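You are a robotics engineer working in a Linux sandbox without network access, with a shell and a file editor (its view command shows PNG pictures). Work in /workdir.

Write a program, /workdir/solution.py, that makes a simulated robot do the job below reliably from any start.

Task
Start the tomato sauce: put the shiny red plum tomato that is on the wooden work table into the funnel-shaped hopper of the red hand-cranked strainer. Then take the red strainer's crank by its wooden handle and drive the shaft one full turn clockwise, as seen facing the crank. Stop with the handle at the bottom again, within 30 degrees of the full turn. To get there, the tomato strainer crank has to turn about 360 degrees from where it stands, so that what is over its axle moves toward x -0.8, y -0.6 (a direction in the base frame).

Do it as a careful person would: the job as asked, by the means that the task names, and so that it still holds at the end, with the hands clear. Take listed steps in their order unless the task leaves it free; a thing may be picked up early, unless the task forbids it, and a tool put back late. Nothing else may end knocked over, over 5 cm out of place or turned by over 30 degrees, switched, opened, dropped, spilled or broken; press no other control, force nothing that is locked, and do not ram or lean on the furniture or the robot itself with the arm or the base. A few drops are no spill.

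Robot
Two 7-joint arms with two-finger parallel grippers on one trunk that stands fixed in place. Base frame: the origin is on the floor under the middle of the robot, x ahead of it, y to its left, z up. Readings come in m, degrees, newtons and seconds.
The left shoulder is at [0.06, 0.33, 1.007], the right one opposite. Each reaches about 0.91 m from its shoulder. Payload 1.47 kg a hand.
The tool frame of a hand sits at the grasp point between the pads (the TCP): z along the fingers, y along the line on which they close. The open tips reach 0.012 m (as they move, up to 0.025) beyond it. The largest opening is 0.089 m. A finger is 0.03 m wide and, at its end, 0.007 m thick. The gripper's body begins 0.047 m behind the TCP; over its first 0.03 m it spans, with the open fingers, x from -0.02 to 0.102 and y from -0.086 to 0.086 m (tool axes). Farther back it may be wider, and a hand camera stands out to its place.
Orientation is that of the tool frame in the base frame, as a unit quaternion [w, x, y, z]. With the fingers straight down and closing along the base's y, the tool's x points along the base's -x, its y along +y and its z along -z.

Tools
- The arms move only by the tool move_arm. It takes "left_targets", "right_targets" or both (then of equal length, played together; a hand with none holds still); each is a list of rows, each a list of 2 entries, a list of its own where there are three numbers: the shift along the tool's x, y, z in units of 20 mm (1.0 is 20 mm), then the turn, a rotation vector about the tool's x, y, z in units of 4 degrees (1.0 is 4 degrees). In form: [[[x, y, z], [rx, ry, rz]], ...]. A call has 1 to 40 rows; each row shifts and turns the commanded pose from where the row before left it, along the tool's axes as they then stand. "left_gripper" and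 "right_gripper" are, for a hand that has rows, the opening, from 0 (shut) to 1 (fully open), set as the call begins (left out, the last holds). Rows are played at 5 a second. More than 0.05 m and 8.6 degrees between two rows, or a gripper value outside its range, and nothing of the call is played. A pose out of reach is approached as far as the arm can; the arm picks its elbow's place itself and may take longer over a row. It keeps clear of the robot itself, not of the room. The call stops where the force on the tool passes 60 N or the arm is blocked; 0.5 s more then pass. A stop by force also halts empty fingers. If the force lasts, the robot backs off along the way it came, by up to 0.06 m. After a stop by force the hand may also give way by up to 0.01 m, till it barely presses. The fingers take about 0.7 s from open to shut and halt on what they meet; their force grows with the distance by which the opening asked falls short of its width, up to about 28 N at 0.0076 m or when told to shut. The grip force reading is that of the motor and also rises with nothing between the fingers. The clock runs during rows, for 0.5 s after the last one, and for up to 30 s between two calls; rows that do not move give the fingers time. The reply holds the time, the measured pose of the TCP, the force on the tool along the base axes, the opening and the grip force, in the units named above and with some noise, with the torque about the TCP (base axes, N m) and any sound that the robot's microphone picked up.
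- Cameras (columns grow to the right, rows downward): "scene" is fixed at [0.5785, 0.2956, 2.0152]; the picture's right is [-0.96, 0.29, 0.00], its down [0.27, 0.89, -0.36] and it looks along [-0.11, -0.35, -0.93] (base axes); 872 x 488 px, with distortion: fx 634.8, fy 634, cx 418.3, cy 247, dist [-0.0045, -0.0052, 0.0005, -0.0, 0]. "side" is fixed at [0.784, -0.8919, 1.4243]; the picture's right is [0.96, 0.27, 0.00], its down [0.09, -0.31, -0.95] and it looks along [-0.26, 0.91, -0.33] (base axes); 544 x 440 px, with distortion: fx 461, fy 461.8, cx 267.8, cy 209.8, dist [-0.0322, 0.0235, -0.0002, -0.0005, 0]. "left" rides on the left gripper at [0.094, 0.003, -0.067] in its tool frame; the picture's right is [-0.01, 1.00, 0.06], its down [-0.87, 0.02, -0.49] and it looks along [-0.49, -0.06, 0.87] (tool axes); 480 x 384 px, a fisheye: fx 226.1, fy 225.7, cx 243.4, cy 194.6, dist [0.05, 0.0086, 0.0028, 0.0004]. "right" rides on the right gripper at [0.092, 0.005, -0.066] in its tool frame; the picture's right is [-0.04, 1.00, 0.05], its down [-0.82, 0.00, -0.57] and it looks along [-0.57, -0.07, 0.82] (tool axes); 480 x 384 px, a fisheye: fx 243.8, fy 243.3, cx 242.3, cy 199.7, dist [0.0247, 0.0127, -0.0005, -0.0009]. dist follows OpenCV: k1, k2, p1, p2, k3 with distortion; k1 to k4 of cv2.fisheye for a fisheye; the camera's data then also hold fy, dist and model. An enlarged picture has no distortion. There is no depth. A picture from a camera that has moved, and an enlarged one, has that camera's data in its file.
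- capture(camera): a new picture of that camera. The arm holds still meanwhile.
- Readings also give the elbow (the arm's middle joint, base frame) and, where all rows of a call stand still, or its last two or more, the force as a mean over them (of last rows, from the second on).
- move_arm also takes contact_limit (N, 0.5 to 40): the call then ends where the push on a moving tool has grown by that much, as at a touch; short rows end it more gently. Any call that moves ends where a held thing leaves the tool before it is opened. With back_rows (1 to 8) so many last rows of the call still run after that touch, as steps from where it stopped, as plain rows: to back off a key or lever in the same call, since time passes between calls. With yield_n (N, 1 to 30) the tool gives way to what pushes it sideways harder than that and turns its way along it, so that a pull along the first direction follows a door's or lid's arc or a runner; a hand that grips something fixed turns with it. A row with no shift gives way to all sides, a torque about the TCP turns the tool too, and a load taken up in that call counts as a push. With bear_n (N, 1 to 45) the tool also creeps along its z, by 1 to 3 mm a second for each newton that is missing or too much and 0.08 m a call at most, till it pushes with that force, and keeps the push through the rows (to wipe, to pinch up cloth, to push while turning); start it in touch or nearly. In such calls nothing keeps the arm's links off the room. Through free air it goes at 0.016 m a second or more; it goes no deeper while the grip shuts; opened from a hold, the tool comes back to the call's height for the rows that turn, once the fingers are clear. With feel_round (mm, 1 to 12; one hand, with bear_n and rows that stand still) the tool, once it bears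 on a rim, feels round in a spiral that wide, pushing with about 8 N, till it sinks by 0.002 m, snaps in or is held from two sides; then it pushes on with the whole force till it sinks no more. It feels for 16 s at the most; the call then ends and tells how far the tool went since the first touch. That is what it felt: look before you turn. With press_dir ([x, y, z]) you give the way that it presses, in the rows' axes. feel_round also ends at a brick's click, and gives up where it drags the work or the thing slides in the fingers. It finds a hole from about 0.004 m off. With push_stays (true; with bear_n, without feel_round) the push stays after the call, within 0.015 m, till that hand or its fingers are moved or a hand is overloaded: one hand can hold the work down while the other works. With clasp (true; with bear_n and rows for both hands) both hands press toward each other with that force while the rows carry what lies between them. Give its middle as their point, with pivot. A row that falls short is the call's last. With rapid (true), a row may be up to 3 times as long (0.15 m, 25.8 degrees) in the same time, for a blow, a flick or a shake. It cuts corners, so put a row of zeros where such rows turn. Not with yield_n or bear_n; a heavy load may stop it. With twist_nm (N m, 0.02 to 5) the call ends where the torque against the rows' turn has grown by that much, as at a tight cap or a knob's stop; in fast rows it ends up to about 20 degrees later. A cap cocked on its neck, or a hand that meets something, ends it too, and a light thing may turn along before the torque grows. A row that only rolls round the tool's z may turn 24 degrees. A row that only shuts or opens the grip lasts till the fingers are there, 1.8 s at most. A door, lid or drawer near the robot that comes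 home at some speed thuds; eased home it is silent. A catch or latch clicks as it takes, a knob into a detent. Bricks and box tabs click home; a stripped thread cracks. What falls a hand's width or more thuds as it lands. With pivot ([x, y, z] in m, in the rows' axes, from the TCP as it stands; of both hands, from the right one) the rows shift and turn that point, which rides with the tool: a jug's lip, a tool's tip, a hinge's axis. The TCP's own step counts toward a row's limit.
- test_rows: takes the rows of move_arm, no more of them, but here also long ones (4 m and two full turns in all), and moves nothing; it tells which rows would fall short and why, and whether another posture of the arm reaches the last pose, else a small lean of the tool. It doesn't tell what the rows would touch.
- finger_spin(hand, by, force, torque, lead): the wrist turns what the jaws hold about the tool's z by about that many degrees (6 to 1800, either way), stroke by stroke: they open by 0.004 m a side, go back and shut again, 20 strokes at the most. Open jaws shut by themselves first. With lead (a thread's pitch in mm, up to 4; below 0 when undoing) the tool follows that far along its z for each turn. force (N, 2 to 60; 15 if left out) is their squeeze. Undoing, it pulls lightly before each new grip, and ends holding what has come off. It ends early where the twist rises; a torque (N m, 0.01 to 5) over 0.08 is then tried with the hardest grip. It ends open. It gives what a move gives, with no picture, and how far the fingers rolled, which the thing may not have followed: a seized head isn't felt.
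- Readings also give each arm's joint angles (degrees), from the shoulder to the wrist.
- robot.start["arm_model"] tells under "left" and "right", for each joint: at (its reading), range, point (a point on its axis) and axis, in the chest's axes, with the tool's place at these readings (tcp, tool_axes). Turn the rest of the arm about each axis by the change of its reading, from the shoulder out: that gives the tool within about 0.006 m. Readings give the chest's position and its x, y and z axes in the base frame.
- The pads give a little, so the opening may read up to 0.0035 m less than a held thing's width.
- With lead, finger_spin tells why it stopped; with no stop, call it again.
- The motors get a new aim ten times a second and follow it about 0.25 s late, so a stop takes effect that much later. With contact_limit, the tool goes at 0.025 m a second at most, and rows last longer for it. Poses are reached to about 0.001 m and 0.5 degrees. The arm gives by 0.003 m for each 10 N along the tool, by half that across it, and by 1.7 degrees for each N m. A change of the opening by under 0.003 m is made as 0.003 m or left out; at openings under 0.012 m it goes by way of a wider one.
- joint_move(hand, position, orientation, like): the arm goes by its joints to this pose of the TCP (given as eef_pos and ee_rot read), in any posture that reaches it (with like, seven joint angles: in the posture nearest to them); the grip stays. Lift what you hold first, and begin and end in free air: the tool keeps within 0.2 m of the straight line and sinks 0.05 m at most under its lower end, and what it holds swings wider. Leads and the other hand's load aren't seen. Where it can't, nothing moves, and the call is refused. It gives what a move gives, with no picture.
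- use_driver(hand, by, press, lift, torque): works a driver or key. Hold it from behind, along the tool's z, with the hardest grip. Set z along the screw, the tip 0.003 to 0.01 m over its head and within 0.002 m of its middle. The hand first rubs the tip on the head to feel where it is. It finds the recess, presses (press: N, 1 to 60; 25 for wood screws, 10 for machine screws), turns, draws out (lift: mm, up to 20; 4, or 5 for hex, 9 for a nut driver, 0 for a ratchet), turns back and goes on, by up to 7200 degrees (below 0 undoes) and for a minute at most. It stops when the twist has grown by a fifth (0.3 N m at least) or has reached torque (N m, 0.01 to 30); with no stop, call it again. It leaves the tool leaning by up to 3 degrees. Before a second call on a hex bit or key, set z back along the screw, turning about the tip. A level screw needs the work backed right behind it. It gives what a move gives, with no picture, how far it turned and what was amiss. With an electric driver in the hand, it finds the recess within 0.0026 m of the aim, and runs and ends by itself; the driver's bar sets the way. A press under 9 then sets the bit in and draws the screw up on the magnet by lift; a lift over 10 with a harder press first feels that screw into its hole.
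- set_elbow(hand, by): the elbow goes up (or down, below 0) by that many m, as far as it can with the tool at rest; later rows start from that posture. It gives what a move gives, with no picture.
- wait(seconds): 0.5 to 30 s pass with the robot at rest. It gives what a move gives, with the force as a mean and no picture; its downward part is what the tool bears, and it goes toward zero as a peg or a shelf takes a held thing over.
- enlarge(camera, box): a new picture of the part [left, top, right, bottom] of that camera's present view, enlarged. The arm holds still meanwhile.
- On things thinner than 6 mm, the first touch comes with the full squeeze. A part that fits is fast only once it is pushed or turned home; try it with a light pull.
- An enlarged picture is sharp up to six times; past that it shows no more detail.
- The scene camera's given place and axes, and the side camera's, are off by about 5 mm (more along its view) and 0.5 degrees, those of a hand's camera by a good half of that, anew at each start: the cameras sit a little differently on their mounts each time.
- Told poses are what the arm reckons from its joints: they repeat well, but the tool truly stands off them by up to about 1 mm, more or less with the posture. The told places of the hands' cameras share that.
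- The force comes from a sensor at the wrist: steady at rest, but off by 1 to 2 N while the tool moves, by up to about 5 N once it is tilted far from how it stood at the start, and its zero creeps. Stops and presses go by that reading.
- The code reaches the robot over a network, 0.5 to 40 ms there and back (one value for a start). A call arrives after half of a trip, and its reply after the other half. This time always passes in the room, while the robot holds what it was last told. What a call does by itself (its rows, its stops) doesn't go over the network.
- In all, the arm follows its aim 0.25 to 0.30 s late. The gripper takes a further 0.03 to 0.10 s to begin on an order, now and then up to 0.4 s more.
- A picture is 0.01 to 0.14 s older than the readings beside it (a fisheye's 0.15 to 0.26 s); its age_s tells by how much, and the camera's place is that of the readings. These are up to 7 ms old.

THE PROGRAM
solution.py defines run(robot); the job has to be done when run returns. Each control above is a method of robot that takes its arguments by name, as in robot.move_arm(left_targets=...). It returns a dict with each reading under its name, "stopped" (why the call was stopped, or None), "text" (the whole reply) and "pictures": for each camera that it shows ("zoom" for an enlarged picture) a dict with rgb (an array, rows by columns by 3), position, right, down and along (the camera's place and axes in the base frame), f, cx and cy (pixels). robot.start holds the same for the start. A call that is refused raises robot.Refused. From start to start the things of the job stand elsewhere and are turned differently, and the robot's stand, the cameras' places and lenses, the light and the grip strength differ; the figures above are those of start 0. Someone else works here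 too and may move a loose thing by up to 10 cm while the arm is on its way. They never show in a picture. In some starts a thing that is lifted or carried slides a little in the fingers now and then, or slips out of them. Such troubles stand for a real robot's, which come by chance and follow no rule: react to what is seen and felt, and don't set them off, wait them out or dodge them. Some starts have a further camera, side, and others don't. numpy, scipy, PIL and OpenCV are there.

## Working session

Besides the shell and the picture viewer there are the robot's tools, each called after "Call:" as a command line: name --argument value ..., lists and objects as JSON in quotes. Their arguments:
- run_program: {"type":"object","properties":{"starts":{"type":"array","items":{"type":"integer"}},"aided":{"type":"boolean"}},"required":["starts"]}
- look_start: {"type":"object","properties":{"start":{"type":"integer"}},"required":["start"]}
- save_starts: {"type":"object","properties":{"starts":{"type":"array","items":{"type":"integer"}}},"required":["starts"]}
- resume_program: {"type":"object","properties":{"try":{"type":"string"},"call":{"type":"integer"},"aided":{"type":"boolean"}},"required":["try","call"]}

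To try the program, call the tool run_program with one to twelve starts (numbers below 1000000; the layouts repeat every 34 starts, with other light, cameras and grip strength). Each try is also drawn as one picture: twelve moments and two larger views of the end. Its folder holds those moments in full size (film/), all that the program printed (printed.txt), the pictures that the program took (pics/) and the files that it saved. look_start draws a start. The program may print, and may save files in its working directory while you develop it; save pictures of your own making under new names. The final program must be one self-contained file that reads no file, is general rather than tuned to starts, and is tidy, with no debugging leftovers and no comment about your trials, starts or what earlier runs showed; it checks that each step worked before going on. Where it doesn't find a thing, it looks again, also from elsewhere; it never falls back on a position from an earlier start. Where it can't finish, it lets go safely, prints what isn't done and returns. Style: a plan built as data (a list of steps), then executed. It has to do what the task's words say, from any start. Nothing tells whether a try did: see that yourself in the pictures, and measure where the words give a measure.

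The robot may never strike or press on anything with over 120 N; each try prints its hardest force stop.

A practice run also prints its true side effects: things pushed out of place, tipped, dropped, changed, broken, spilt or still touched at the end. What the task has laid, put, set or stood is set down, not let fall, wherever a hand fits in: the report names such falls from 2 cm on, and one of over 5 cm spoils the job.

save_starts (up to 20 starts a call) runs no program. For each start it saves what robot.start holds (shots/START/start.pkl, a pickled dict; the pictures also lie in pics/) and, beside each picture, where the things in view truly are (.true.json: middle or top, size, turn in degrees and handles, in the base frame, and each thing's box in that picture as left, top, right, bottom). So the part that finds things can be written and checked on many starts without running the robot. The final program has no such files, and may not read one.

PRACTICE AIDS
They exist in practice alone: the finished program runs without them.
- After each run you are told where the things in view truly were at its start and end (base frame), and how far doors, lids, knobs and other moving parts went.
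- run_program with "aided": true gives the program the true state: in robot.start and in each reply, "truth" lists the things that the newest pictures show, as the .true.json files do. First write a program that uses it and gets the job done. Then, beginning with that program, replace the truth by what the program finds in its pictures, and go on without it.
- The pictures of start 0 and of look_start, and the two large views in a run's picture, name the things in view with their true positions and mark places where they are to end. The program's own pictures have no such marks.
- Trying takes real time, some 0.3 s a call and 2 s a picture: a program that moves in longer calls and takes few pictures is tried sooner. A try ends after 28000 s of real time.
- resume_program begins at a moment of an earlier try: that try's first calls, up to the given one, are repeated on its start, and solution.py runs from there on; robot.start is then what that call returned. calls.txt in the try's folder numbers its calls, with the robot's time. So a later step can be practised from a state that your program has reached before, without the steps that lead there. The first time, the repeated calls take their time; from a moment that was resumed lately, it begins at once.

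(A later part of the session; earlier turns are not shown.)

```bash
cd /workdir && cat src/p4.py
```

```text
# ---------------------------------------------------------------- planning

DOWNWARD = np.diag([1.0, -1.0, -1.0])
FINGER_ROOM, CLOSING_REACH, TIP_GAP = 0.016, 0.003, 0.0015
OVER_TOMATO, OVER_ROLL, OVER_HOPPER, OFF_HANDLE = 0.09, 0.05, 0.115, 0.11
ROLL_STROKE, LONGEST_STROKE = 0.04, 65 * DEG
MAST = np.array([[-0.09, 0, z, 0.045] for z in np.arange(0.8, 1.55, 0.07)] + [[-0.04, 0, 1.62, 0.12]])


def box_distance(points, low, high):
    out = np.maximum(np.asarray(low) - points, points - np.asarray(high))
    return norm(np.maximum(out, 0)) + np.minimum(out.max(-1), 0)


def corner_distance(aside, above):
    return np.hypot(np.maximum(aside, 0), np.maximum(above, 0)) + np.minimum(np.maximum(aside, above), 0)


def shortfall(value, wanted):
    """A cost that is zero from the wanted value up, and one at zero."""
    return np.maximum(0, 1 - value / wanted) ** 2


class Room:
    """What stands around the arms; a vessel that holds the tomato is open, any other is solid."""

    def __init__(self, strainer, posts, tray=None, bowl=None, tomato=None):
        self.strainer, self.tray, self.bowl = strainer, tray, bowl
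        self.floor = strainer.table + TRAY_FLOOR if tomato is None else tomato[2] - TOMATO_RADIUS * tomato[5]
        self.in_tray = tomato is not None and tray is not None and self.outside_tray(tomato[:3]) < 0
        self.in_bowl = tomato is not None and bowl is not None and norm(tomato[:2] - bowl[:2]) < 0.07
        self.corner = np.array([-0.6, -1.4, strainer.table])
        free = np.ones((100, 140, 40), bool)
        for i, j, k in np.int32(np.round((posts - self.corner) / 0.02)):
            if 0 <= i < 100 and 0 <= j < 140:
                free[i, j, :k + 1] = False
        free[0, 0, 0] = False
        self.post_distance = 0.02 * ndimage.distance_transform_edt(free)

    def outside_tray(self, points):
        flat = ((points - self.tray[:3]) @ turn(UP, self.tray[3]))[..., :2]
        return box_distance(flat, -self.tray[4:], self.tray[4:])

    def way_off_wall(self, tomato):
        """The direction in which the tomato rolls away from the tray's walls."""
        across = heading(tomato[3] + np.pi / 2)
        inward = unit((self.tray[:3] - tomato[:3]) * [1, 1, 0])
        return unit(inward + across * (across @ inward))

    def outside_funnel(self, local):
        wall = np.interp(local[..., 2], [NECK_TOP, HOPPER_TOP], [NECK_RADIUS, RIM_RADIUS])
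        return norm(local[..., :2] - [HOPPER_AT, 0]) - wall

    def distance(self, points, handle=True, floor=True):
        """Distance from the table, the strainer with the disc that its lever sweeps, the tray and the bowl."""
        local = self.strainer.local(points)
        height = points[..., 2] - self.floor + TRAY_FLOOR
        off_shaft = norm(local[..., 1:])
        parts = [corner_distance(self.outside_funnel(local), np.abs(local[..., 2] - 0.066) - 0.035),
                 corner_distance(off_shaft - 0.035, np.abs(local[..., 0] - 0.11) - 0.11),
                 corner_distance(off_shaft - CRANK_RADIUS - 0.01, np.abs(local[..., 0] + 0.008) - 0.008),
                 box_distance(local, [0.19, -0.043, -0.05], [0.32, 0.043, 0.025]),
                 box_distance(local, [0.03, -0.018, -1], [0.085, 0.018, 0])]
        if floor:
            parts.append(height - TRAY_FLOOR)
        if handle:
            turned = self.strainer.local(points, self.strainer.crank) + CRANK_RADIUS * UP
            parts.append(box_distance(turned, [-0.087, -0.013, -0.013], [0, 0.013, 0.013]))
        if self.tray is not None:
            aside = self.outside_tray(points)
            aside = np.maximum(-aside, aside - 0.02) if self.in_tray else aside - TRAY_WALL
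            parts.append(corner_distance(aside, height - TRAY_HEIGHT))
        if self.bowl is not None:
            wall = self.bowl[3] * np.interp(height, [0, 0.045, BOWL_HEIGHT], [0.055, 0.088, BOWL_RADIUS])
            aside = norm(points[..., :2] - self.bowl[:2]) - wall
            aside = np.maximum(-aside - 0.004, aside - 0.02) if self.in_bowl else aside
            parts.append(corner_distance(aside, height - BOWL_HEIGHT * self.bowl[3]))
        return np.min(parts, 0)

    def from_posts(self, points):
        cells = np.moveaxis((points - self.corner) / 0.02, -1, 0)
        return ndimage.map_coordinates(self.post_distance, cells, order=1, mode="nearest")


class Planner:
    """Chooses grips and paths for one arm by trying many in the arm's model."""

    def __init__(self, arm, joints, room, other_balls=MAST):
        self.arm, self.joints, self.room, self.other_balls = arm, joints, room, other_balls
        self.strainer = room.strainer

    def cost(self, track, wanted=0.03, fingers=True, handle=True):
        """The cost of joint paths, by their clearances and joint reserves; infinite if one collides."""
        pos, rot = self.arm.pose(track)
        links = self.arm.body(track)
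        balls = np.concatenate([links, hand_balls(pos, rot)], -2)[..., 3:, :]
        radii = np.r_[self.arm.radii, HAND_BALLS[:, 3]][3:]
        split = len(radii) - len(HAND_BALLS)
        clear = (self.room.distance(balls, handle) - radii).min(-2)
        of_arm, of_hand = clear[..., :split].min(-1), clear[..., split + (0 if fingers else 5):].min(-1)
        of_robot = np.min([(norm(balls - ball[:3]) - ball[3] - radii).min((-1, -2)) for ball in self.other_balls]
                          + [(norm(balls[..., split - 4:, :] - links[..., i, None, :]) - self.arm.radii[i]
                              - radii[split - 4:]).min((-1, -2)) for i in range(9)], 0)
        of_posts = (self.room.from_posts(balls) - radii).min(-1)
        slack = self.arm.slack(track).min(-1)
        cost = (4 * shortfall(of_arm, 0.06) + 2 * shortfall(of_hand, wanted) + 3 * shortfall(of_robot, 0.06)
                + shortfall(of_posts, 0.04).max(-1) + 2 * shortfall(of_posts, 0.04).mean(-1)
                + 2 * shortfall(slack, 20 * DEG))
        return np.where((of_arm > 0.01) & (of_hand > 0.002) & (of_robot > 0.01), cost, np.inf)

    def path_cost(self, q, path, **options):
        """The cost of following tool paths from the postures q, and the postures at their ends."""
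        track, kept = self.arm.follow(q, *path)
        jerky = np.abs(np.diff(track, axis=-2)).max((-1, -2), initial=0) / (40 * DEG)
        cost = self.cost(track, **options) + jerky ** 2
        return np.where(kept & (self.arm.slack(track).min(-1) > DEG), cost, np.inf), track[..., -1, :]

    def route(self, goal):
        """Postures to pass on the way to the goal posture, or None."""
        spread = np.linspace(0, 0.7, 240)[:, None] * np.random.default_rng(0).normal(size=(240, 7))
        vias = np.clip((self.joints + goal) / 2 + spread, self.arm.low + 0.1, self.arm.high - 0.1)
        shares = np.linspace(0, 1, 11)[1:, None]
        track = np.concatenate([self.joints + shares * (vias[:, None] - self.joints),
                                vias[:, None] + shares * (goal - vias[:, None])], 1)
        cost = self.cost(track, wanted=0.07) + 0.4 * norm(spread)
        cost[0] -= 0.3
        if not np.isfinite(cost.min()):
            return None
        return [vias[np.argmin(cost)], goal] if np.argmin(cost) else [goal]

    def sidestep(self, toward):
        """A free place a hand's width to the side of the tool, if possible toward a point."""
        pos, rot = self.arm.pose(self.joints)
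        side, back = grid([-0.065, 0.065], [0, 0.03, 0.06]).T
        aims = pos + np.outer(side, rot[:, 1]) + np.outer(back, unit(self.arm.shoulder - pos)) + 0.015 * UP
        cost, _ = self.path_cost(np.tile(self.joints, (len(aims), 1)), blend([(pos, rot), (aims, rot)], (3,)))
        if not np.isfinite(cost.min()):
            raise Failed("there is no room for a second look")
        return aims[np.argmin(cost + 5 * norm(aims - toward) + 3 * back)]

    def grips(self, tomato):
        """Poses that take the tomato deep and across its waist: positions, rotations, widths, costs."""
        yaws = np.add.outer([0, 180], [-32, -24, -16, -8, 0, 8, 16, 24, 32]).ravel()
        yaw, pitch, roll = DEG * grid(yaws, np.arange(-32, 70, 8), [-18, -9, 0, 9, 18]).T
        rot = turn(UP, tomato[3] + yaw) @ turn(EX, roll) @ turn(EY, -pitch) @ DOWNWARD
        width = 2 * tomato[5] * np.hypot(TOMATO_RADIUS * np.cos(yaw), TOMATO_HALF_LENGTH * np.sin(yaw))
        shapes = {w: np.vstack(hand_parts(w + FINGER_ROOM)) for w in set(width)}
        shape = np.array([shapes[w] for w in width]) @ inverse(rot)
        pos = tomato[:3] - 0.005 * rot[..., 2]
        lowest = pos[:, 2] + shape[..., 2].min(1) + CLOSING_REACH * rot[:, 2, 2]
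        lift = np.maximum(0, self.room.floor + TIP_GAP - lowest)
        pos = pos + way_out(rot) * (lift / way_out(rot)[:, 2])[:, None]
        aside = np.linspace(-0.007, 0.007, 5)[:, None]
        pos = pos + aside[..., None] * unit(rot[..., 1] * [1, 1, 0])
        clear = np.min([self.room.distance((pos + back * way_out(rot))[..., None, :] + shape, floor=False).min(-1)
                        for back in (0, 0.015, 0.03)], 0)
        squeeze = shortfall(clear, 0.006) + 0.1 * (aside / 0.007) ** 2
        best = np.argmin(squeeze, 0), np.arange(len(rot))
        cost = (7 * np.sin(yaw) ** 2 + np.where(pitch < 0.2, 1.5, 0.5) * (pitch - 0.2) ** 2 + 4 * roll ** 2
                + (lift / 0.012) ** 2 + squeeze[best])
        good = (clear[best] > -0.006) & (lift < 0.014)
        return pos[best][good], rot[good], width[good], cost[good]

    def drops(self):
        """Poses that hold the tomato on the hopper's floor: positions, rotations, costs."""
        bearing = np.arctan2(*(self.strainer.hopper - self.arm.shoulder)[1::-1])
        lean, yaw = DEG * grid([0, 6, 12, 18, 24, 30], np.arange(-180, 180, 30)).T
        rot = turn(UP, bearing) @ turn(EY, -lean) @ turn(UP, yaw) @ DOWNWARD
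        pos = self.strainer.hopper + 0.026 * UP - 0.011 * rot[..., 2] + 0.016 * np.sin(lean)[:, None] * heading(bearing)
        local = self.strainer.local(pos[:, None] + np.vstack(hand_parts(0.048)) @ inverse(rot))
        clear = corner_distance(-self.room.outside_funnel(local) - 0.002, local[..., 2] - HOPPER_TOP).min(1)
        good = clear > -0.003
        return pos[good], rot[good], (2 * lean ** 2 + 0.5 * shortfall(clear, 0.006))[good]

    def carry(self, q):
        """The best way from the posture q, the tomato in hand, into the hopper, or None."""
        here = self.arm.pose(q)
        pos, rot, cost = self.drops()
        handy = np.argsort(cost + 0.3 * norm(to_rotvec(here[1].T @ rot)) ** 2)[:30]
        index, ahead, inward = grid(handy, [0.1, 0.3], [0, 0.07, 0.15]).T
        pos, rot, cost = (values[np.int32(index)] for values in (pos, rot, cost))
        over = pos + OVER_HOPPER * UP
        high = here[0] + ahead[:, None] * (over - here[0]) + inward[:, None] * unit(self.arm.shoulder - here[0])
        high[:, 2] = over[:, 2] - 0.01
        twist = to_rotvec(here[1].T @ rot)
        poses = [here, (high, here[1] @ from_rotvec(0.3 * twist)), (over, rot)]
        on_way, q_over = self.path_cost(np.tile(q, (len(pos), 1)), blend(poses, (5, 7)))
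        way_in, _ = self.path_cost(q_over, blend([(over, rot), (pos + 0.085 * UP, rot)], (2,)), wanted=0.002)
        cost = cost + on_way + 0.3 * way_in + inward + 0.1 * norm(twist)
        i = np.argmin(cost)
        if np.isfinite(cost[i]):
            path = [(high[i], poses[1][1][i]), (over[i], rot[i])]
            track, _ = self.arm.follow(q, *blend([here, *path, (pos[i], rot[i])], (3, 5, 2)))
            return dict(cost=cost[i], path=path, drop=(pos[i], rot[i]), track=track)
        return None

    def roll(self, tomato):
        """The best path on which the shut fingertips roll the tomato off the tray's wall, or None."""
        way = self.room.way_off_wall(tomato)
        yaw, pitch = DEG * grid(np.arange(-180, 180, 15), np.arange(0, 70, 8)).T
        rot = turn(UP, tomato[3] + yaw) @ turn(EY, -pitch) @ DOWNWARD
        edge = apply(rot, np.outer(pitch > 0, -0.013 * EX) + 0.024 * UP)
        touch = tomato[:3] + TOMATO_RADIUS * tomato[5] * UP - 0.007 * way - edge
        index, q = self.arm.postures(touch + OVER_ROLL * way_out(rot), rot, self.joints)
        if not len(index):
            return None
        touch, rot = touch[index], rot[index]
        stops = [touch + OVER_ROLL * way_out(rot), touch - 0.004 * UP, touch + ROLL_STROKE * way]
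        cost, _ = self.path_cost(q, blend([(pos, rot) for pos in stops], (3, 2)), fingers=False, wanted=0.015)
        cost += 0.5 * np.sin(yaw[index]) ** 2 + 0.6 * norm(q - self.joints)
        i = np.argmin(cost)
        return dict(posture=q[i], touch=(touch[i], rot[i]), way=way) if np.isfinite(cost[i]) else None

    def pick(self, tomato, reluctance):
        """The best grip on the tomato from which the hopper is reached, or None.

        reluctance is the cost of each radian that the joints have to go to get there.
        """
        pos, rot, width, cost = self.grips(tomato)
        if norm(tomato[:3] - self.arm.shoulder) > 0.92 or not len(pos):
            return None
        index, q = self.arm.postures(pos, rot, self.joints)
        if not len(index):
            return None
        cost = cost[index] + reluctance * norm(q - self.joints)
        order = np.argsort(cost + self.cost(q[:, None], fingers=False, wanted=0.015))[:120]
        index, q, cost = index[order], q[order], cost[order]
        pos, rot, width = pos[index], rot[index], width[index]
        lifting = blend([(pos, rot), (pos + OVER_TOMATO * way_out(rot), rot)], (5,))
        lift_cost, q_over = self.path_cost(q, lifting, fingers=False, wanted=0.015)
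        cost, plans = cost + lift_cost, []
        for _ in range(12):
            i = np.argmin(cost)
            if cost[i] >= min([plan["cost"] - 0.6 for plan in plans], default=np.inf):
                break
            carry = self.carry(q_over[i])
            if carry:
                plans.append(dict(carry, cost=cost[i] + carry["cost"], grip=(pos[i], rot[i]), width=width[i],
                                  posture=q_over[i]))
            cost[np.abs(q_over - q_over[i]).max(1) < 20 * DEG] = np.inf
        return min(plans, key=lambda plan: plan["cost"], default=None)

    def crank(self, begin, end):
        """The best grip on the handle with which the crank goes from one angle to the other, or None.

        The handle doesn't spin on its lever, so the hand turns along with it and takes a new grip after each stroke.
        """
        count = int(np.ceil(abs(end - begin) / LONGEST_STROKE))
        stroke = (end - begin) / count
        lean, roll, flip = DEG * grid([20, 30, 40, 55, 70], np.arange(-60, 61, 15), [0, 180]).T
        rot = self.strainer.axes @ turn(EX, roll - stroke / 2) @ turn(EY, -lean) @ turn(UP, flip) @ DOWNWARD
        pos = self.strainer.handle(begin) - OFF_HANDLE * rot[..., 2]
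        index, q = self.arm.postures(pos, rot, self.joints)
        if not len(index):
            return None
        poses = [(pos[index], rot[index])]
        for done, share in itertools.product(range(count), (0, 0.5, 1)):
            poses.append((self.strainer.handle(begin + (done + share) * stroke),
                          turn(self.strainer.shaft, share * stroke) @ rot[index]))
        poses.append((poses[-1][0] - OFF_HANDLE * poses[-1][1][..., 2], poses[-1][1]))
        path = blend(poses, [3, 2, 2] * count + [3])
        cost, _ = self.path_cost(q, path, wanted=0.02, handle=False)
        cost += self.cost(q[:, None]) + 0.1 * norm(q - self.joints) + 0.2 * roll[index] ** 2
        i = np.argmin(cost)
        track, _ = self.arm.follow(q[i], path[0][i], path[1][i])
        return dict(cost=cost[i], posture=q[i], track=track[::3], strokes=count) if np.isfinite(cost[i]) else None


def way_out(rot):
    """The direction in which a hand leaves a thing that lies on the table."""
    return unit(2 * UP - rot[..., 2])
```

```bash
cd /workdir && cat src/p5.py
```

```text
# ---------------------------------------------------------------- the robot's controls

def other(hand):
    return HANDS[1 - HANDS.index(hand)]


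class Job:
    """The robot's controls, and what is known about the work so far."""

    def __init__(self, robot):
        self.robot, self.readings = robot, robot.start
        self.arms = {hand: Arm(robot.start, hand) for hand in HANDS}
        self.mounts = {camera: np.zeros(6) for camera in robot.start["pictures"]}
        self.views = [self.view(camera, data) for camera, data in robot.start["pictures"].items()]
        self.swings = itertools.cycle([50 * DEG, 0, 85 * DEG])
        self.strainer = self.tomato = self.tray = self.bowl = self.posts = None
        self.strainer_views, self.decoys = [], []
        self.hand = self.plan = self.crank_goal = None
        self.fingers, self.rolls = WIDEST, 0
        self.lifted = self.snagged = False
        self.trail, self.retreat = [], None

    def view(self, camera, data):
        return View(data, camera, self.mounts, self.arms, self.readings)

    def look(self, camera):
        """A new picture, taken once the arms have come to rest."""
        self.readings = self.robot.wait(seconds=0.5)
        return self.view(camera, self.robot.capture(camera=camera)["pictures"][camera])

    def look_around(self):
        """Pictures from all cameras, taken since the last motion."""
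        self.views = self.views or [self.look(camera) for camera in self.mounts]
        return self.views

    def pose(self):
        return read_pose(self.readings, self.hand)

    def reading(self, name):
        return np.array(self.readings[f"{self.hand}_{name}"])

    def room(self, with_tray=True):
        return Room(self.strainer, self.posts, self.tray if with_tray else None, self.bowl, self.tomato)

    def planner(self, hand, in_the_way=(), with_tray=True):
        return Planner(self.arms[hand], read_joints(self.readings, hand), self.room(with_tray),
                       np.vstack([MAST, *in_the_way]))

    def bulk(self, hand):
        return self.arms[hand].bulk(read_joints(self.readings, hand))

    def note(self, reply):
        """Keep the readings of a motion; tells whether it ran to its end."""
        self.readings, self.views = reply, []
        return not reply["stopped"]

    def move(self, *poses, step=0.025, **options):
        """Take the working hand through poses; tells whether it got to the last without a stop."""
        poses = [self.pose(), *poses]
        counts = [1 + int(max(norm(b[0] - a[0]) / step, norm(to_rotvec(a[1].T @ b[1])) / (7 * DEG)))
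                  for a, b in zip(poses, poses[1:])]
        pos, rot = blend(poses[:1] + poses, [1] + counts)
        back = inverse(rot[:-1])
        rows = np.stack([apply(back, np.diff(pos, axis=0)) / 0.02, to_rotvec(back @ rot[1:]) / (4 * DEG)], 1)
        return all(self.note(self.robot.move_arm(**{self.hand + "_targets": part.tolist()}, **options))
                   for part in np.split(rows, range(40, len(rows), 40)))

    def go(self, *poses, **options):
        """Like move, for ways that should be free."""
        if not self.move(*poses, **options):
            raise Failed(self.readings["stopped"])
        if norm(self.pose()[0] - poses[-1][0]) > 0.008:
            raise Failed("the hand fell short of its aim")

    def feel(self, pose, step, force):
        """Move toward a pose until the tool touches something twice in one place; tells whether it did."""
        for _ in range(6):
            before = self.pose()[0]
            if self.move(pose, step=step, contact_limit=force):
                return False
            if norm(self.pose()[0] - before) < 0.003:
                break
        return True

    def set_fingers(self, opening):
        self.fingers = float(np.clip(opening, 0, WIDEST))
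        if not self.note(self.robot.move_arm(**{self.hand + "_targets": np.zeros((3, 2, 3)).tolist(),
                                                self.hand + "_gripper": self.fingers / WIDEST})):
            self.note(self.robot.wait(seconds=0.5))

    def travel(self, hand, goal):
        """Bring an arm into a posture, round everything that is known to be in the way."""
        stops = self.planner(hand, self.bulk(other(hand))).route(goal) if self.strainer else [goal]
        if stops is None:
            raise Failed(f"there is no free way for the {hand} arm")
        for begin, end in zip([read_joints(self.readings, hand)] + stops, stops):
            for q in np.linspace(begin, end, 2 + int(np.abs(end - begin)[:6].max() / (60 * DEG)))[1:]:
                pos, rot = self.arms[hand].pose(q)
                quaternion = np.roll(Rotation.from_matrix(rot).as_quat(), 1)
                if not self.note(self.robot.joint_move(hand=hand, position=pos.tolist(),
                                                       orientation=quaternion.tolist(), like=np.degrees(q).tolist())):
                    raise Failed(self.readings["stopped"])

    def park(self, hand, needed=(), wish=None):
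        """Rest an arm up high, near a posture, clear of the balls that the other arm needs."""
        planner = self.planner(hand, [*needed, *self.bulk(other(hand))])
        pos, rot = planner.arm.pose(planner.arm.home)
        raised, _ = planner.arm.solve(planner.arm.home, pos + 0.08 * UP, rot)
        swings = np.outer(np.arange(-130, 131, 10) * DEG, np.eye(7)[0])
        rests = np.vstack([planner.joints, planner.arm.home + swings, raised + swings])
        detour = norm(rests - (planner.joints if wish is None else wish))
        best = rests[np.argmin(planner.cost(rests[:, None], wanted=0.1) + 0.3 * detour)]
        if norm(best - planner.joints) > 3 * DEG:
            self.travel(hand, best)

    def swing_aside(self):
        """Move both arms, so that their cameras see from elsewhere and they hide something else."""
        swing = next(self.swings)
        for side, (hand, arm) in zip((1, -1), self.arms.items()):
            self.travel(hand, arm.solve(arm.home + side * swing * np.sign(arm.axes[0, 2]) * np.eye(7)[0],
                                        arm.shoulder + turn(UP, side * swing) @ (arm.tcp - arm.shoulder) + 0.1 * UP,
                                        turn(UP, side * swing) @ arm.tool)[0])

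    def engage(self, plans):
        """Take the cheapest of the hands' plans and bring that arm to where it begins."""
        self.hand = min(filter(plans.get, HANDS), key=lambda hand: plans[hand]["cost"])
        self.plan = plans[self.hand]
        self.park(other(self.hand), self.arms[self.hand].bulk(self.plan["track"]) + [0, 0, 0, 0.02])
        self.travel(self.hand, self.plan["posture"])

    def let_go(self):
        """Put the tomato back if it is in the hand, then open the fingers and draw them clear."""
        trail, retreat, self.trail, self.retreat = self.trail, self.retreat, [], None
        if trail and self.reading("grip_force") > TOUCH_FORCE:
            self.move(*trail[:0:-1])
            self.move(trail[0], contact_limit=3)
        elif trail:
            height = max(trail[-1][0][2], trail[0][0][2] + OVER_TOMATO)
            retreat = self.fingers, max(0, height - self.pose()[0][2]) * UP
        if retreat:
            opening, shift = retreat
            self.set_fingers(opening)
            pos, rot = self.pose()
            self.move((pos + shift, rot), step=0.015)
```

```bash
cd /workdir && cat src/p6.py
```

```text
# ---------------------------------------------------------------- looking for things

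def find_strainer(job):
    views, fits = job.look_around(), []
    for guess in search_strainer(views)[:5]:
        job.mounts.update({camera: np.zeros(6) for camera in job.mounts})
        strainer, _ = fit_strainer(guess, views, (0.025, 0.015, 0.009))
        strainer, counts = fit_strainer(strainer.turned(find_crank(strainer, views) or 0.0), views, (0.005, 0.003))
        shown, matched = counts.sum(0)
        fits.append((matched / max(shown, 150), strainer, dict(job.mounts)))
        if fits[-1][0] > 0.75:
            break
    share, strainer, mounts = max(fits, key=lambda fit: fit[0], default=(0, None, None))
    if share < 0.58:
        job.swing_aside()
        raise Failed("the strainer is not in the pictures")
    job.mounts.update(mounts)
    job.strainer, job.strainer_views = strainer, list(views)
    from_above = [view for view in views if view.camera != "side"]
    job.bowl = find_bowl(from_above, strainer)
    job.posts = find_posts(from_above, strainer, strainer.bodies() + ([] if job.bowl is None else [bowl_body(job.bowl)]))


def refit_strainer(job, view):
    """Improve the strainer's pose with a close picture of it."""
    views = job.strainer_views + [view]
    strainer, counts = fit_strainer(job.strainer, views, (0.008, 0.005, 0.003))
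    shown, matched = counts[-1]
    if matched < max(20, 0.4 * shown) or norm(strainer.hub - job.strainer.hub) > 0.02:
        raise Failed("the close picture doesn't show the strainer where it was expected")
    job.strainer, job.strainer_views = strainer, views


def spot_tomato(job, views):
    """The likeliest tomato in the pictures and the view that shows it, or two Nones."""
    guesses = [(score - 0.5 * any(norm(state[:3] - decoy) < 0.03 for decoy in job.decoys), state, view)
               for view in views for score, state in tomato_guesses(view, job.strainer)]
    guesses.sort(key=lambda guess: -guess[0] - unit(guess[2].eye - guess[1][:3])[2])
    for score, state, view in guesses:
        tomato = fit_tomato(state, [view]) if score > 0.45 else None
        if tomato is not None:
            job.decoys += [rival[:3] for _, rival, _ in guesses if norm(rival[:3] - tomato[:3]) > 0.15]
            return tomato, view
    return None, None


def hopper_is_filled(job, views):
    return any(hopper_filling(view, job.strainer) > 0.52 for view in views)


def find_tomato(job):
    if job.lifted and hopper_is_filled(job, job.look_around()):
        return find_handle
    job.tomato, view = spot_tomato(job, job.look_around())
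    if job.tomato is None:
        job.swing_aside()
        raise Failed("the tomato is not in the pictures")
    job.tray = find_tray(view, job.strainer.table, job.tomato)
    job.posts = apart_from(job.posts, [tomato_body(job.tomato)] + ([] if job.tray is None else [tray_body(job.tray)]))
    return None


def measure_tomato(job):
    """Place the tomato and its tray from two close pictures, taken a hand's width apart."""
    pos, rot = job.pose()
    first = job.look(job.hand)
    tomato, _ = spot_tomato(job, [first])
    if tomato is None:
        job.decoys.append(job.tomato[:3])
        raise Failed("the hand's camera shows no tomato here")
    if norm(tomato[:3] - pos) > 0.22:
        raise Failed("the tomato lies elsewhere now")
    middle = (job.tray if job.room().in_tray else tomato)[:3]
    job.go((job.planner(job.hand).sidestep(middle), rot))
    second = job.look(job.hand)
    tomato = fit_tomato(tomato, [first, second])
    if tomato is None or tomato[2] < job.strainer.table + 0.01:
        raise Failed("the two pictures don't agree on the tomato")
    job.tomato = tomato
    steepest = max(first, second, key=lambda view: unit(view.eye - middle)[2])
    job.tray = find_tray(steepest, job.room().floor - TRAY_FLOOR, tomato)


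def check_tomato_unmoved(job):
    tomato = fit_tomato(job.tomato, [job.look(job.hand)])
    if tomato is None or norm(tomato[:3] - job.tomato[:3]) > 0.006:
        raise Failed("the tomato is no longer where it was measured")


# ---------------------------------------------------------------- handling the tomato

TOUCH_FORCE, HOLD_FORCE, TOMATO_STIFFNESS = 1.2, 10.0, 2400
MOST_ROLLS = 3


def reach_tomato(job):
    plans = {hand: job.planner(hand, with_tray=False).pick(job.tomato, 0.1) for hand in HANDS}
    if not any(plans.values()):
        raise Failed("the tomato is out of both arms' reach")
    job.engage(plans)
    if job.reading("opening") < 0.07:
        job.set_fingers(WIDEST)


def choose_grip(job):
    """Go on to grip the tomato, unless the tray's wall keeps the fingers from a good grip."""
    room = job.room()
    job.plan = job.planner(job.hand).pick(job.tomato, 0.4)
    if room.in_tray and room.outside_tray(job.tomato[:3]) > -0.05 and job.rolls < MOST_ROLLS:
        unhindered = job.planner(job.hand, with_tray=False).pick(job.tomato, 0.4)
        if job.snagged or not job.plan or unhindered and job.plan["cost"] > unhindered["cost"] + 0.6:
            roll = job.planner(job.hand, job.bulk(other(job.hand))).roll(job.tomato)
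            if roll:
                job.plan = roll
                return roll_tomato
    if not job.plan:
        raise Failed("no grip on the tomato is in reach")
    return grip_tomato


def roll_tomato(job):
    job.rolls, job.snagged = job.rolls + 1, False
    (touch, rot), way = job.plan["touch"], job.plan["way"]
    job.travel(job.hand, job.plan["posture"])
    check_tomato_unmoved(job)
    job.set_fingers(0)
    job.retreat = 0, OVER_ROLL * way_out(rot)
    job.go((touch + 0.012 * UP, rot), step=0.01, contact_limit=5)
    if not job.feel((touch - 0.013 * UP, rot), step=0.001, force=1.5):
        raise Failed("the fingertips didn't meet the tomato")
    job.move((job.pose()[0] + ROLL_STROKE * way, rot), step=0.002, bear_n=2, press_dir=(-UP @ rot).tolist())
    job.go((job.pose()[0] + 0.015 * UP, rot), (touch + OVER_ROLL * way_out(rot) + 0.02 * way, rot), step=0.015)
    job.retreat = None
    job.set_fingers(WIDEST)
    return measure_tomato


def squeeze_tomato(job, steps):
    """Close the fingers further, in so many steps at most, until they hold the tomato with a gentle force."""
    for _ in range(steps):
        missing = HOLD_FORCE - job.reading("grip_force")
        if missing > 0.2 * HOLD_FORCE:
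            job.set_fingers(job.fingers - missing / TOMATO_STIFFNESS)
    if job.reading("grip_force") < TOUCH_FORCE or job.reading("opening") < 0.025:
        raise Failed("the tomato is not between the fingers")


def grip_tomato(job):
    job.engage({job.hand: job.plan})
    (pos, rot), opening = job.plan["grip"], job.plan["width"] + FINGER_ROOM
    out = way_out(rot)
    job.set_fingers(opening)
    job.retreat = opening, OVER_TOMATO * out
    job.go((pos + 0.05 * out, rot), step=0.015)
    check_tomato_unmoved(job)
    job.feel((pos - 0.015 * out, rot), step=0.002, force=2.5)
    touch = job.pose()[0]
    job.snagged = touch[2] > pos[2] + 0.004
    if job.snagged:
        raise Failed("a finger met something on the way down")
    job.go((touch + (TIP_GAP + 0.001 - CLOSING_REACH * rot[2, 2]) * out, rot))
    job.set_fingers(job.plan["width"] + 0.004)
    if job.reading("grip_force") < TOUCH_FORCE:
        job.set_fingers(job.plan["width"] - 0.003)
    squeeze_tomato(job, 4)


def carry_tomato(job):
    pos, rot = job.pose()
    job.trail, job.lifted, job.rolls = [(pos, rot)], True, 0
    for pose in [(pos + OVER_TOMATO * way_out(rot), rot), *job.plan["path"]]:
        job.go(pose, step=0.02)
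        job.trail.append(pose)
        squeeze_tomato(job, 1)


def set_tomato_down(job):
    view = job.look(job.hand)
    pos, rot = job.pose()
    view.free &= ~view.cover([pos + 0.012 * rot[:, 2] + 0.036 * unit(EGG)])
    planned = job.strainer.hopper
    refit_strainer(job, view)
    pos, rot = job.plan["drop"]
    pos = pos + job.strainer.hopper - planned
    job.go((pos + 0.085 * UP, rot), (pos + 0.04 * UP, rot), step=0.012)
    squeeze_tomato(job, 1)
    job.feel((pos - 0.012 * UP, rot), step=0.002, force=2.5)
    if job.pose()[0][2] > pos[2] + 0.02:
        raise Failed("something stopped the hand above the hopper's floor")
    job.trail, job.retreat = [], (job.reading("opening") + 0.007, OVER_HOPPER * UP)
    job.let_go()


def check_hopper(job):
    job.set_fingers(WIDEST)
    if not hopper_is_filled(job, [job.look(job.hand)]):
        raise Failed("the hand's camera doesn't show it there")


# ---------------------------------------------------------------- working the crank

HANDLE_OPENING, REGRIP_OPENING = 0.055, 0.042


def find_handle(job):
    """See where the handle stands; whole turns are counted from where the hand left it."""
    seen = find_crank(job.strainer, job.look_around() + [view for view in job.strainer_views if view.shows_crank])
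    if seen is None:
        job.swing_aside()
        raise Failed("the handle is not in the pictures")
    job.strainer = job.strainer.turned_to(job.strainer.handle(seen))
    if job.crank_goal is None:
        job.tomato, job.crank_goal = None, np.clip(job.strainer.crank, -10 * DEG, 10 * DEG) + 362 * DEG
    return clear_hands if abs(job.strainer.crank - job.crank_goal) < 12 * DEG else None


def reach_handle(job):
    plans = {hand: job.planner(hand).crank(job.strainer.crank, job.crank_goal) for hand in HANDS}
    if not any(plans.values()):
        raise Failed("neither arm can follow the handle round")
    job.engage(plans)


def enclose_handle(job):
    job.set_fingers(HANDLE_OPENING)
    refit_strainer(job, job.look(job.hand))
    for view in job.strainer_views:
        view.shows_crank = False
    handle, rot = job.strainer.handle(job.strainer.crank), job.pose()[1]
    job.retreat = HANDLE_OPENING, -OFF_HANDLE * rot[:, 2]
    job.go((handle - 0.045 * rot[:, 2], rot), step=0.015)
    if job.feel((handle, rot), step=0.005, force=5):
        raise Failed("a finger met something on the way")


def check_handle_held(job):
    if abs(job.reading("opening") - HANDLE_WIDTH) > 0.007:
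        raise Failed("the handle is not between the fingers")


def turn_crank(job):
    """In each stroke the hand grips, swings along with the crank, opens and swings back round the handle."""
    rot = job.pose()[1]
    for end in np.linspace(job.strainer.crank, job.crank_goal, job.plan["strokes"] + 1)[1:]:
        strainer = job.strainer
        job.go((strainer.handle(strainer.crank), rot))
        job.set_fingers(0)
        check_handle_held(job)
        job.move(*[(strainer.handle(angle), turn(strainer.shaft, angle - strainer.crank) @ rot)
                   for angle in np.linspace(strainer.crank, end, 14)[1:]])
        pos, swung = job.pose()
        job.strainer, job.retreat = strainer.turned_to(pos), (HANDLE_OPENING, -OFF_HANDLE * swung[:, 2])
        if abs(job.strainer.crank - end) > 8 * DEG:
            raise Failed(job.readings["stopped"] or "the crank didn't follow")
        check_handle_held(job)
        job.set_fingers(REGRIP_OPENING)


def leave_handle(job):
    job.let_go()
    if find_handle(job) is not clear_hands:
        raise Failed("the pictures show it away from the bottom")


def clear_hands(job):
    job.park(job.hand, wish=job.arms[job.hand].home)


# ---------------------------------------------------------------- the plan

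# Each step: its name, its function, and the step to go back to if it fails.
# A function may return the step to go on with; otherwise the next one follows.
PLAN = [
    ("find the strainer", find_strainer, find_strainer),
    ("find the tomato", find_tomato, find_tomato),
    ("reach over the tomato", reach_tomato, find_tomato),
    ("measure the tomato", measure_tomato, find_tomato),
    ("choose a grip", choose_grip, find_tomato),
    ("roll the tomato off the tray's wall", roll_tomato, find_tomato),
    ("grip the tomato", grip_tomato, find_tomato),
    ("carry the tomato to the hopper", carry_tomato, find_tomato),
    ("set the tomato down in the hopper", set_tomato_down, find_tomato),
    ("see the tomato lie in the hopper", check_hopper, find_tomato),
    ("find the handle", find_handle, find_handle),
    ("reach for the handle", reach_handle, find_handle),
    ("put the fingers round the handle", enclose_handle, find_handle),
    ("turn the crank once", turn_crank, find_handle),
    ("leave the handle at the bottom", leave_handle, find_handle),
    ("take the hands away", clear_hands, clear_hands),
]
TRIES = 4


def run(robot):
    job = Job(robot)
    names, actions, fallbacks = zip(*PLAN)
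    failures, at = [0] * len(PLAN), 0
    while at < len(PLAN):
        try:
            following = actions[at](job)
            at = actions.index(following) if following else at + 1
        except (Failed, robot.Refused) as why:
            print(f"Could not {names[at]}: {why}")
            job.let_go()
            failures[at] += 1
            if failures[at] == TRIES:
                print("Not done: " + "; ".join(names[at:]) + ".")
                return
            at = actions.index(fallbacks[at])
    print("The tomato is in the hopper and the crank has made one full turn.")
```

```bash
cd /workdir && cat src/p2.py
```

```text
# ---------------------------------------------------------------- pictures

class View:
    """One picture with its camera model, its colour maps and the part that the robot hides.

    mounts holds, for each camera, a small correction of its told place and axes.
    """

    def __init__(self, data, camera, mounts, arms, readings):
        self.camera, self.mounts = camera, mounts
        self.told_eye = np.array(data["position"], float)
        self.told_axes = np.column_stack([data["right"], data["down"], data["along"]])
        self.focal = np.array([data["f"], data.get("fy", data["f"])])
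        self.middle = np.array([data["cx"], data["cy"]])
        self.fisheye = data.get("model") == "fisheye"
        self.dist = np.array(data.get("dist", np.zeros(5)), float)
        self.rgb = cv2.GaussianBlur(np.float32(data["rgb"]), (0, 0), 0.7)
        self.shape = self.rgb.shape[:2]
        r, g, b = np.moveaxis(np.log(self.rgb + 12), -1, 0)
        self.yellow = g - b
        self.red = r - g - 0.5 * np.clip(self.yellow, 0, 0.6)
        plain = (self.rgb[..., 1] > 60) & (np.abs(self.red - 0.05) < 0.3)
        if plain.mean() > 0.05:
            self.red -= np.median(self.red[plain])
        self.free = self.unhidden(arms, readings)
        self.shows_crank = True

    def unhidden(self, arms, readings):
        bodies = []
        for hand, arm in arms.items():
            pos, rot = read_pose(readings, hand)
            parts = hand_parts(readings[hand + "_opening"])
            bodies += [pos + part @ rot.T for part in (parts[:-2] if hand == self.camera else parts)]
            ball = unit(grid(*[[-1, -0.4, 0.4, 1]] * 3))
            for centre, radius in zip(arm.body(read_joints(readings, hand)), arm.radii):
                if norm(centre - self.eye) > 1.5 * radius:
                    bodies.append(centre + (radius + 0.008) * ball)
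        free = ~self.cover(bodies, 2)
        if self.fisheye:
            rows, columns = np.indices(self.shape)
            free &= np.hypot(columns - self.middle[0], rows - self.middle[1]) < 0.55 * self.shape[1]
        return free

    def frame(self, mount=None):
        mount = self.mounts[self.camera] if mount is None else mount
        return self.told_eye + self.told_axes @ mount[:3], self.told_axes @ from_rotvec(mount[3:])

    @property
    def eye(self):
        return self.frame()[0]

    def bend(self, angle):
        """Distance from the picture's middle, in focal lengths, of a ray at this angle."""
        k = self.dist
        if self.fisheye:
            return angle * np.polyval([k[3], k[2], k[1], k[0], 1], np.minimum(angle, 1.4) ** 2)
        slope = np.tan(np.minimum(angle, 1.4))
        return slope * np.polyval([k[4], k[1], k[0], 1], np.minimum(slope, 1.3) ** 2)

    def project(self, points, mount=None):
        eye, axes = self.frame(mount)
        local = (points - eye) @ axes
        off = norm(local[..., :2]) + 1e-9
        scale = self.bend(np.arctan2(off, local[..., 2])) / off
        return self.middle + self.focal * local[..., :2] * scale[..., None]

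    def rays(self, pixels):
        flat = (pixels - self.middle) / self.focal
        off = norm(flat)[..., None] + 1e-9
        angles = np.linspace(0, 1.39, 500)
        angle = np.interp(off, self.bend(angles), angles)
        return np.concatenate([flat / off * np.sin(angle), np.cos(angle)], -1) @ self.frame()[1].T

    def at_height(self, pixels, height):
        rays = self.rays(pixels)
        return self.eye + rays * ((height - self.eye[2]) / np.minimum(rays[..., 2], -0.02))[..., None]

    def pixels_per_metre(self, point):
        return self.focal[0] / norm(point - self.eye)

    def cover(self, bodies, grow=0):
        """Mask of the pixels that convex bodies take up."""
        mask = np.zeros(self.shape, np.uint8)
        eye, axes = self.frame()
        for body in bodies:
            if unit(body.mean(0) - eye) @ axes[:, 2] > 0.1:
                loop = self.project(outline(body, eye, 0.003))
                cv2.fillPoly(mask, [np.int32(np.round(loop * 8))], 1, shift=3)
        return cv2.dilate(mask, np.ones((2 * grow + 1,) * 2, np.uint8)) > 0

    def sample(self, image, pixels):
        return ndimage.map_coordinates(np.asarray(image, np.float32), [pixels[..., 1], pixels[..., 0]], order=1)

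    def colour(self, pixels):
        return np.stack([self.sample(self.rgb[..., i], pixels) for i in range(3)], -1)

    def rim(self, loop):
        """Pixels of a silhouette and its outward normals there."""
        pixels = self.project(loop)
        normals = unit((np.roll(pixels, -1, 0) - np.roll(pixels, 1, 0))[:, ::-1] * [1, -1] + 1e-9)
        return pixels, normals * np.sign(np.sum(normals * (pixels - pixels.mean(0))))

    def contrast(self, body):
        """For points along a body's silhouette, how well an edge runs along it: from -1 to 1."""
        pixels, normals = self.rim(outline(body, self.eye))
        ways = 1.2 * np.stack([normals, normals[:, ::-1] * [1, -1]])
        across, along = norm(self.colour(pixels + ways) - self.colour(pixels - ways))
        return (across - along) / (across + along + 20) * self.sample(self.free, pixels)

    def edges(self, pixels, normals, span, tint=None):
        """The best edge within span along each normal, and whether there is one.

        With a colour map as tint, only edges count across which that colour ends.
        """
        steps = np.arange(-span - 3, span + 3.01, 0.5)
        lines = pixels[:, None] + steps[:, None] * normals[:, None]
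        colour = self.colour(lines)
        strength = norm(np.roll(colour, -2, 1) - np.roll(colour, 2, 1))
        if tint is not None:
            amount = self.sample(tint, lines)
            inner, outer = np.roll(amount, 5, 1), np.roll(amount, -5, 1)
            strength *= np.clip((inner - outer - 0.08) / 0.25, 0, 1) * np.clip(inner / 0.15 - 0.5, 0, 1)
        strength *= ndimage.minimum_filter1d(self.sample(self.free, lines), 7, 1) > 0.9
        weight = np.exp(-(steps / span) ** 2) * (np.abs(steps) <= span)
        peaks = strength >= ndimage.maximum_filter1d(strength, 3, 1)
        best = np.argmax(np.sqrt(strength) * weight * peaks, 1).clip(1, len(steps) - 2)
        before, top, after = (strength[np.arange(len(best)), best + i] for i in (-1, 0, 1))
        shift = steps[best] + 0.25 * (after - before) / np.maximum(2 * top - before - after, 1e-3)
        return pixels + shift[:, None] * normals, (top > 10) & (np.abs(shift) <= span)


# ---------------------------------------------------------------- the strainer

HOPPER_AT, HOPPER_FLOOR, HOPPER_TOP = 0.070, 0.034, 0.101
NECK_TOP, NECK_RADIUS, RIM_RADIUS = 0.044, 0.042, 0.065
CRANK_RADIUS, HANDLE_AT, HANDLE_WIDTH = 0.115, -0.057, 0.025
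AXLE_HEIGHT = 0.175
RED_PARTS = [rings(2, (NECK_TOP, NECK_RADIUS), (HOPPER_TOP, RIM_RADIUS), centre=(HOPPER_AT, 0, 0)),
             rings(2, (HOPPER_FLOOR, NECK_RADIUS), (NECK_TOP, NECK_RADIUS), centre=(HOPPER_AT, 0, 0)),
             rings(0, (0, 0.0315), (0.19, 0.0315)),
             np.vstack([grid([0.031, 0.084], [-0.011, 0.011], [-0.168, -0.02]),
                        grid([0.036, 0.079], [-0.016, 0.016], [-0.168, -0.02])]),
             grid([0, 0.119], [-0.06, 0.06], [-AXLE_HEIGHT, -0.167])]
GREY_PARTS = [rings(0, (0.188, 0.035), (0.204, 0.035), (0.315, 0.013)),
              grid([0.19, 0.31], [-0.042, 0.042], [-0.05, -0.012]),
              rings(0, (-0.016, 0.013), (0, 0.013))]
CRANK_PARTS = [rings(0, (-0.017, 0.0085), (-0.035, 0.013), (-0.085, 0.010), centre=(0, 0, -CRANK_RADIUS)),
               grid([-0.014, -0.007], [-0.007, 0.007], [-0.122, 0])]


class Strainer:
    """The strainer's pose. Its frame has the origin at the crank's hub, x along the shaft
    into the machine and z up; a growing crank angle is clockwise as seen facing the crank,
    and at zero the handle hangs at the bottom."""

    def __init__(self, state):
        self.state = np.array(state, float)
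        self.hub, (self.yaw, self.crank, self.size) = self.state[:3], self.state[3:]
        self.axes = turn(UP, self.yaw)
        self.shaft = self.axes[:, 0]
        self.table = self.hub[2] - AXLE_HEIGHT * self.size
        self.hopper = self.world(np.array([HOPPER_AT, 0, HOPPER_FLOOR]))

    def world(self, local, crank=0.0):
        return self.hub + self.size * apply(self.axes @ turn(EX, crank), local)

    def local(self, points, crank=0.0):
        return (points - self.hub) @ (self.axes @ turn(EX, crank)) / self.size

    def handle(self, crank):
        return self.world(np.array([HANDLE_AT, 0, -CRANK_RADIUS]), crank)

    def turned(self, crank):
        return Strainer(np.r_[self.hub, self.yaw, crank, self.size])

    def turned_to(self, point):
        """The strainer with its handle at a point, reached the short way round."""
        _, y, z = self.local(point, self.crank)
        return self.turned(self.crank + np.arctan2(y, -z))

    def bodies(self):
        return ([self.world(part) for part in RED_PARTS + GREY_PARTS]
                + [self.world(part, self.crank) for part in CRANK_PARTS])

    def match(self, view, tolerance):
        """Pair the visible silhouette with edges in a picture.

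        Rows hold: point in the part's frame (3), on the crank, edge pixel (2), normal (2), found.
        """
        bodies, eye = self.bodies(), view.eye
        masks = [view.cover([body]) for body in bodies]
        reds, fixed = len(RED_PARTS), len(RED_PARTS + GREY_PARTS)
        span = max(2.0, tolerance * view.pixels_per_metre(self.hub))
        rows = []
        slender = range(fixed, len(bodies)) if view.shows_crank and tolerance < HANDLE_WIDTH / 3 else []
        for i in [*range(reds), *slender]:
            loop = outline(bodies[i], eye)
            pixels, normals = view.rim(loop)
            shown = view.sample(view.free, pixels) > 0.9
            for j, mask in enumerate(masks):
                if j != i:
                    counts = i < reds or j >= reds or norm(bodies[j].mean(0) - eye) < norm(loop - eye)
                    shown &= ~(counts & (view.sample(mask, pixels + 2 * normals) > 0))
            target, found = view.edges(pixels, normals, span, view.red if i < reds else None)
            local = self.local(loop, self.crank * (i >= fixed))
            rows.append(np.column_stack([local, np.full(len(loop), i >= fixed), target, normals, found])[shown])
        return np.vstack(rows)


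def search_strainer(views):
    """Rough poses of the strainer, best first: round red patches are tried as its hopper."""
    hopper = np.array([HOPPER_AT, 0, 0.09])
    reds = np.vstack([rings(2, (0.102, 0.055), (0.05, 0.03), centre=(HOPPER_AT, 0, 0), count=8),
                      grid([0.01, 0.13, 0.15, 0.17], [-0.015, 0.015], [0]),
                      grid([0.055], [0], [-0.06, -0.1, -0.14]), grid([0.02, 0.09], [-0.04, 0.04], [-0.17])])
    others = np.vstack([rings(2, (0.105, 0.085), centre=(HOPPER_AT, 0, 0), count=8),
                        grid([-0.08, -0.05], [0], [-CRANK_RADIUS])])
    greys = grid([0.21, 0.23, 0.25, 0.27, 0.29], [0], [0])
    maps, guesses = [], []
    for view in views:
        red = np.clip(view.red / 0.2 - 0.75, 0, 1)
        grey = (1 - red) * np.clip(3 - view.yellow / 0.15, 0, 1)
        maps.append([np.where(view.free, image, 0) for image in (red - 0.6, 0.25 - red, grey - 0.4)])
        depth = cv2.distanceTransform(np.uint8(ndimage.binary_fill_holes(red > 0.5)), cv2.DIST_L2, 5)
        for _ in range(4):
            row, column = np.unravel_index(np.argmax(depth), depth.shape)
            radius = float(depth[row, column])
            cv2.circle(depth, (int(column), int(row)), int(1.5 * radius) + 2, 0, -1)
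            places = view.at_height(np.array([column, row]), np.arange(1.0, 1.25, 0.012))
            size = radius / view.pixels_per_metre(places)
            guesses.append(places[(size > 0.03) & (size < 0.11) & (norm(places[:, :2]) < 1.2)])
    yaws = np.arange(0, 360, 6) * DEG
    poses = []
    for places in filter(len, guesses):
        score = 0
        for k, probes in enumerate((reds, others, greys)):
            points = places[:, None, None] + (probes - hopper) @ inverse(turn(UP, yaws))
            score = score + sum(v.sample(m[k], v.project(points)).sum(-1) for v, m in zip(views, maps))
        i, j = np.unravel_index(np.argmax(score), score.shape)
        poses.append((score[i, j], np.r_[places[i] - turn(UP, yaws[j]) @ hopper, yaws[j], 0, 1]))
    return [Strainer(state) for score, state in sorted(poses, key=lambda pose: -pose[0]) if score > 0]


def find_crank(strainer, views):
    """The crank angle whose handle and lever best match the pictures, or None if none does."""
    angles = np.arange(-180, 180, 1.5) * DEG
    score = np.zeros(len(angles))
    for view in views:
        wood = np.float32((np.abs(view.red) < 0.22) & (view.yellow > 0.18) & view.free)
        for i, angle in enumerate(angles):
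            core = strainer.world(grid([-0.075, -0.06, -0.045, -0.03], [0], [-CRANK_RADIUS]), angle)
            wooden = view.sample(wood, view.project(core)).mean()
            for part, weight in zip(CRANK_PARTS, (wooden, 0.4 * wooden)):
                if weight > 0:
                    score[i] += weight * view.contrast(strainer.world(part, angle)).sum()
    return angles[np.argmax(score)] if score.max() > 8 else None


def fit_strainer(strainer, views, tolerances):
    """Fit the strainer's pose and the cameras' mounts to the edges in all views.

    Gives the strainer and, for each view, the count of silhouette points shown and matched.
    """
    mounts, cameras = views[0].mounts, sorted({view.camera for view in views})
    play = np.concatenate([np.array([0.003, 0.003, 0.005, 0.3 * DEG, 0.3 * DEG, 0.3 * DEG])
                           * (0.55 if camera in HANDS else 1) for camera in cameras])
    for tolerance in tolerances:
        pairs = [strainer.match(view, tolerance) for view in views]
        found = [rows[rows[:, 8] > 0] for rows in pairs]

        def misfit(x):
            model = Strainer(x[:6])
            errors = [x[6:] / play, [(model.size - 1) / 0.005], (x[:5] - strainer.state[:5]) / 0.05]
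            for view, rows in zip(views, found):
                mount = x[6:].reshape(-1, 6)[cameras.index(view.camera)]
                pixels = view.project(model.world(rows[:, :3], model.crank * rows[:, 3]), mount)
                off = np.sum((pixels - rows[:, 4:6]) * rows[:, 6:8], 1)
                soft = max(0.8, 0.3 * tolerance * view.pixels_per_metre(model.hub))
                errors.append(0.4 * soft * np.sign(off) * np.sqrt(np.log1p((off / soft) ** 2)))
            return np.concatenate(errors)

        begin = np.concatenate([strainer.state] + [mounts[camera] for camera in cameras])
        x = least_squares(misfit, begin, x_scale=0.01, max_nfev=8).x
        strainer = Strainer(x[:6])
        mounts.update(zip(cameras, x[6:].reshape(-1, 6)))
    return strainer, np.array([[len(rows), rows[:, 8].sum()] for rows in pairs])
```

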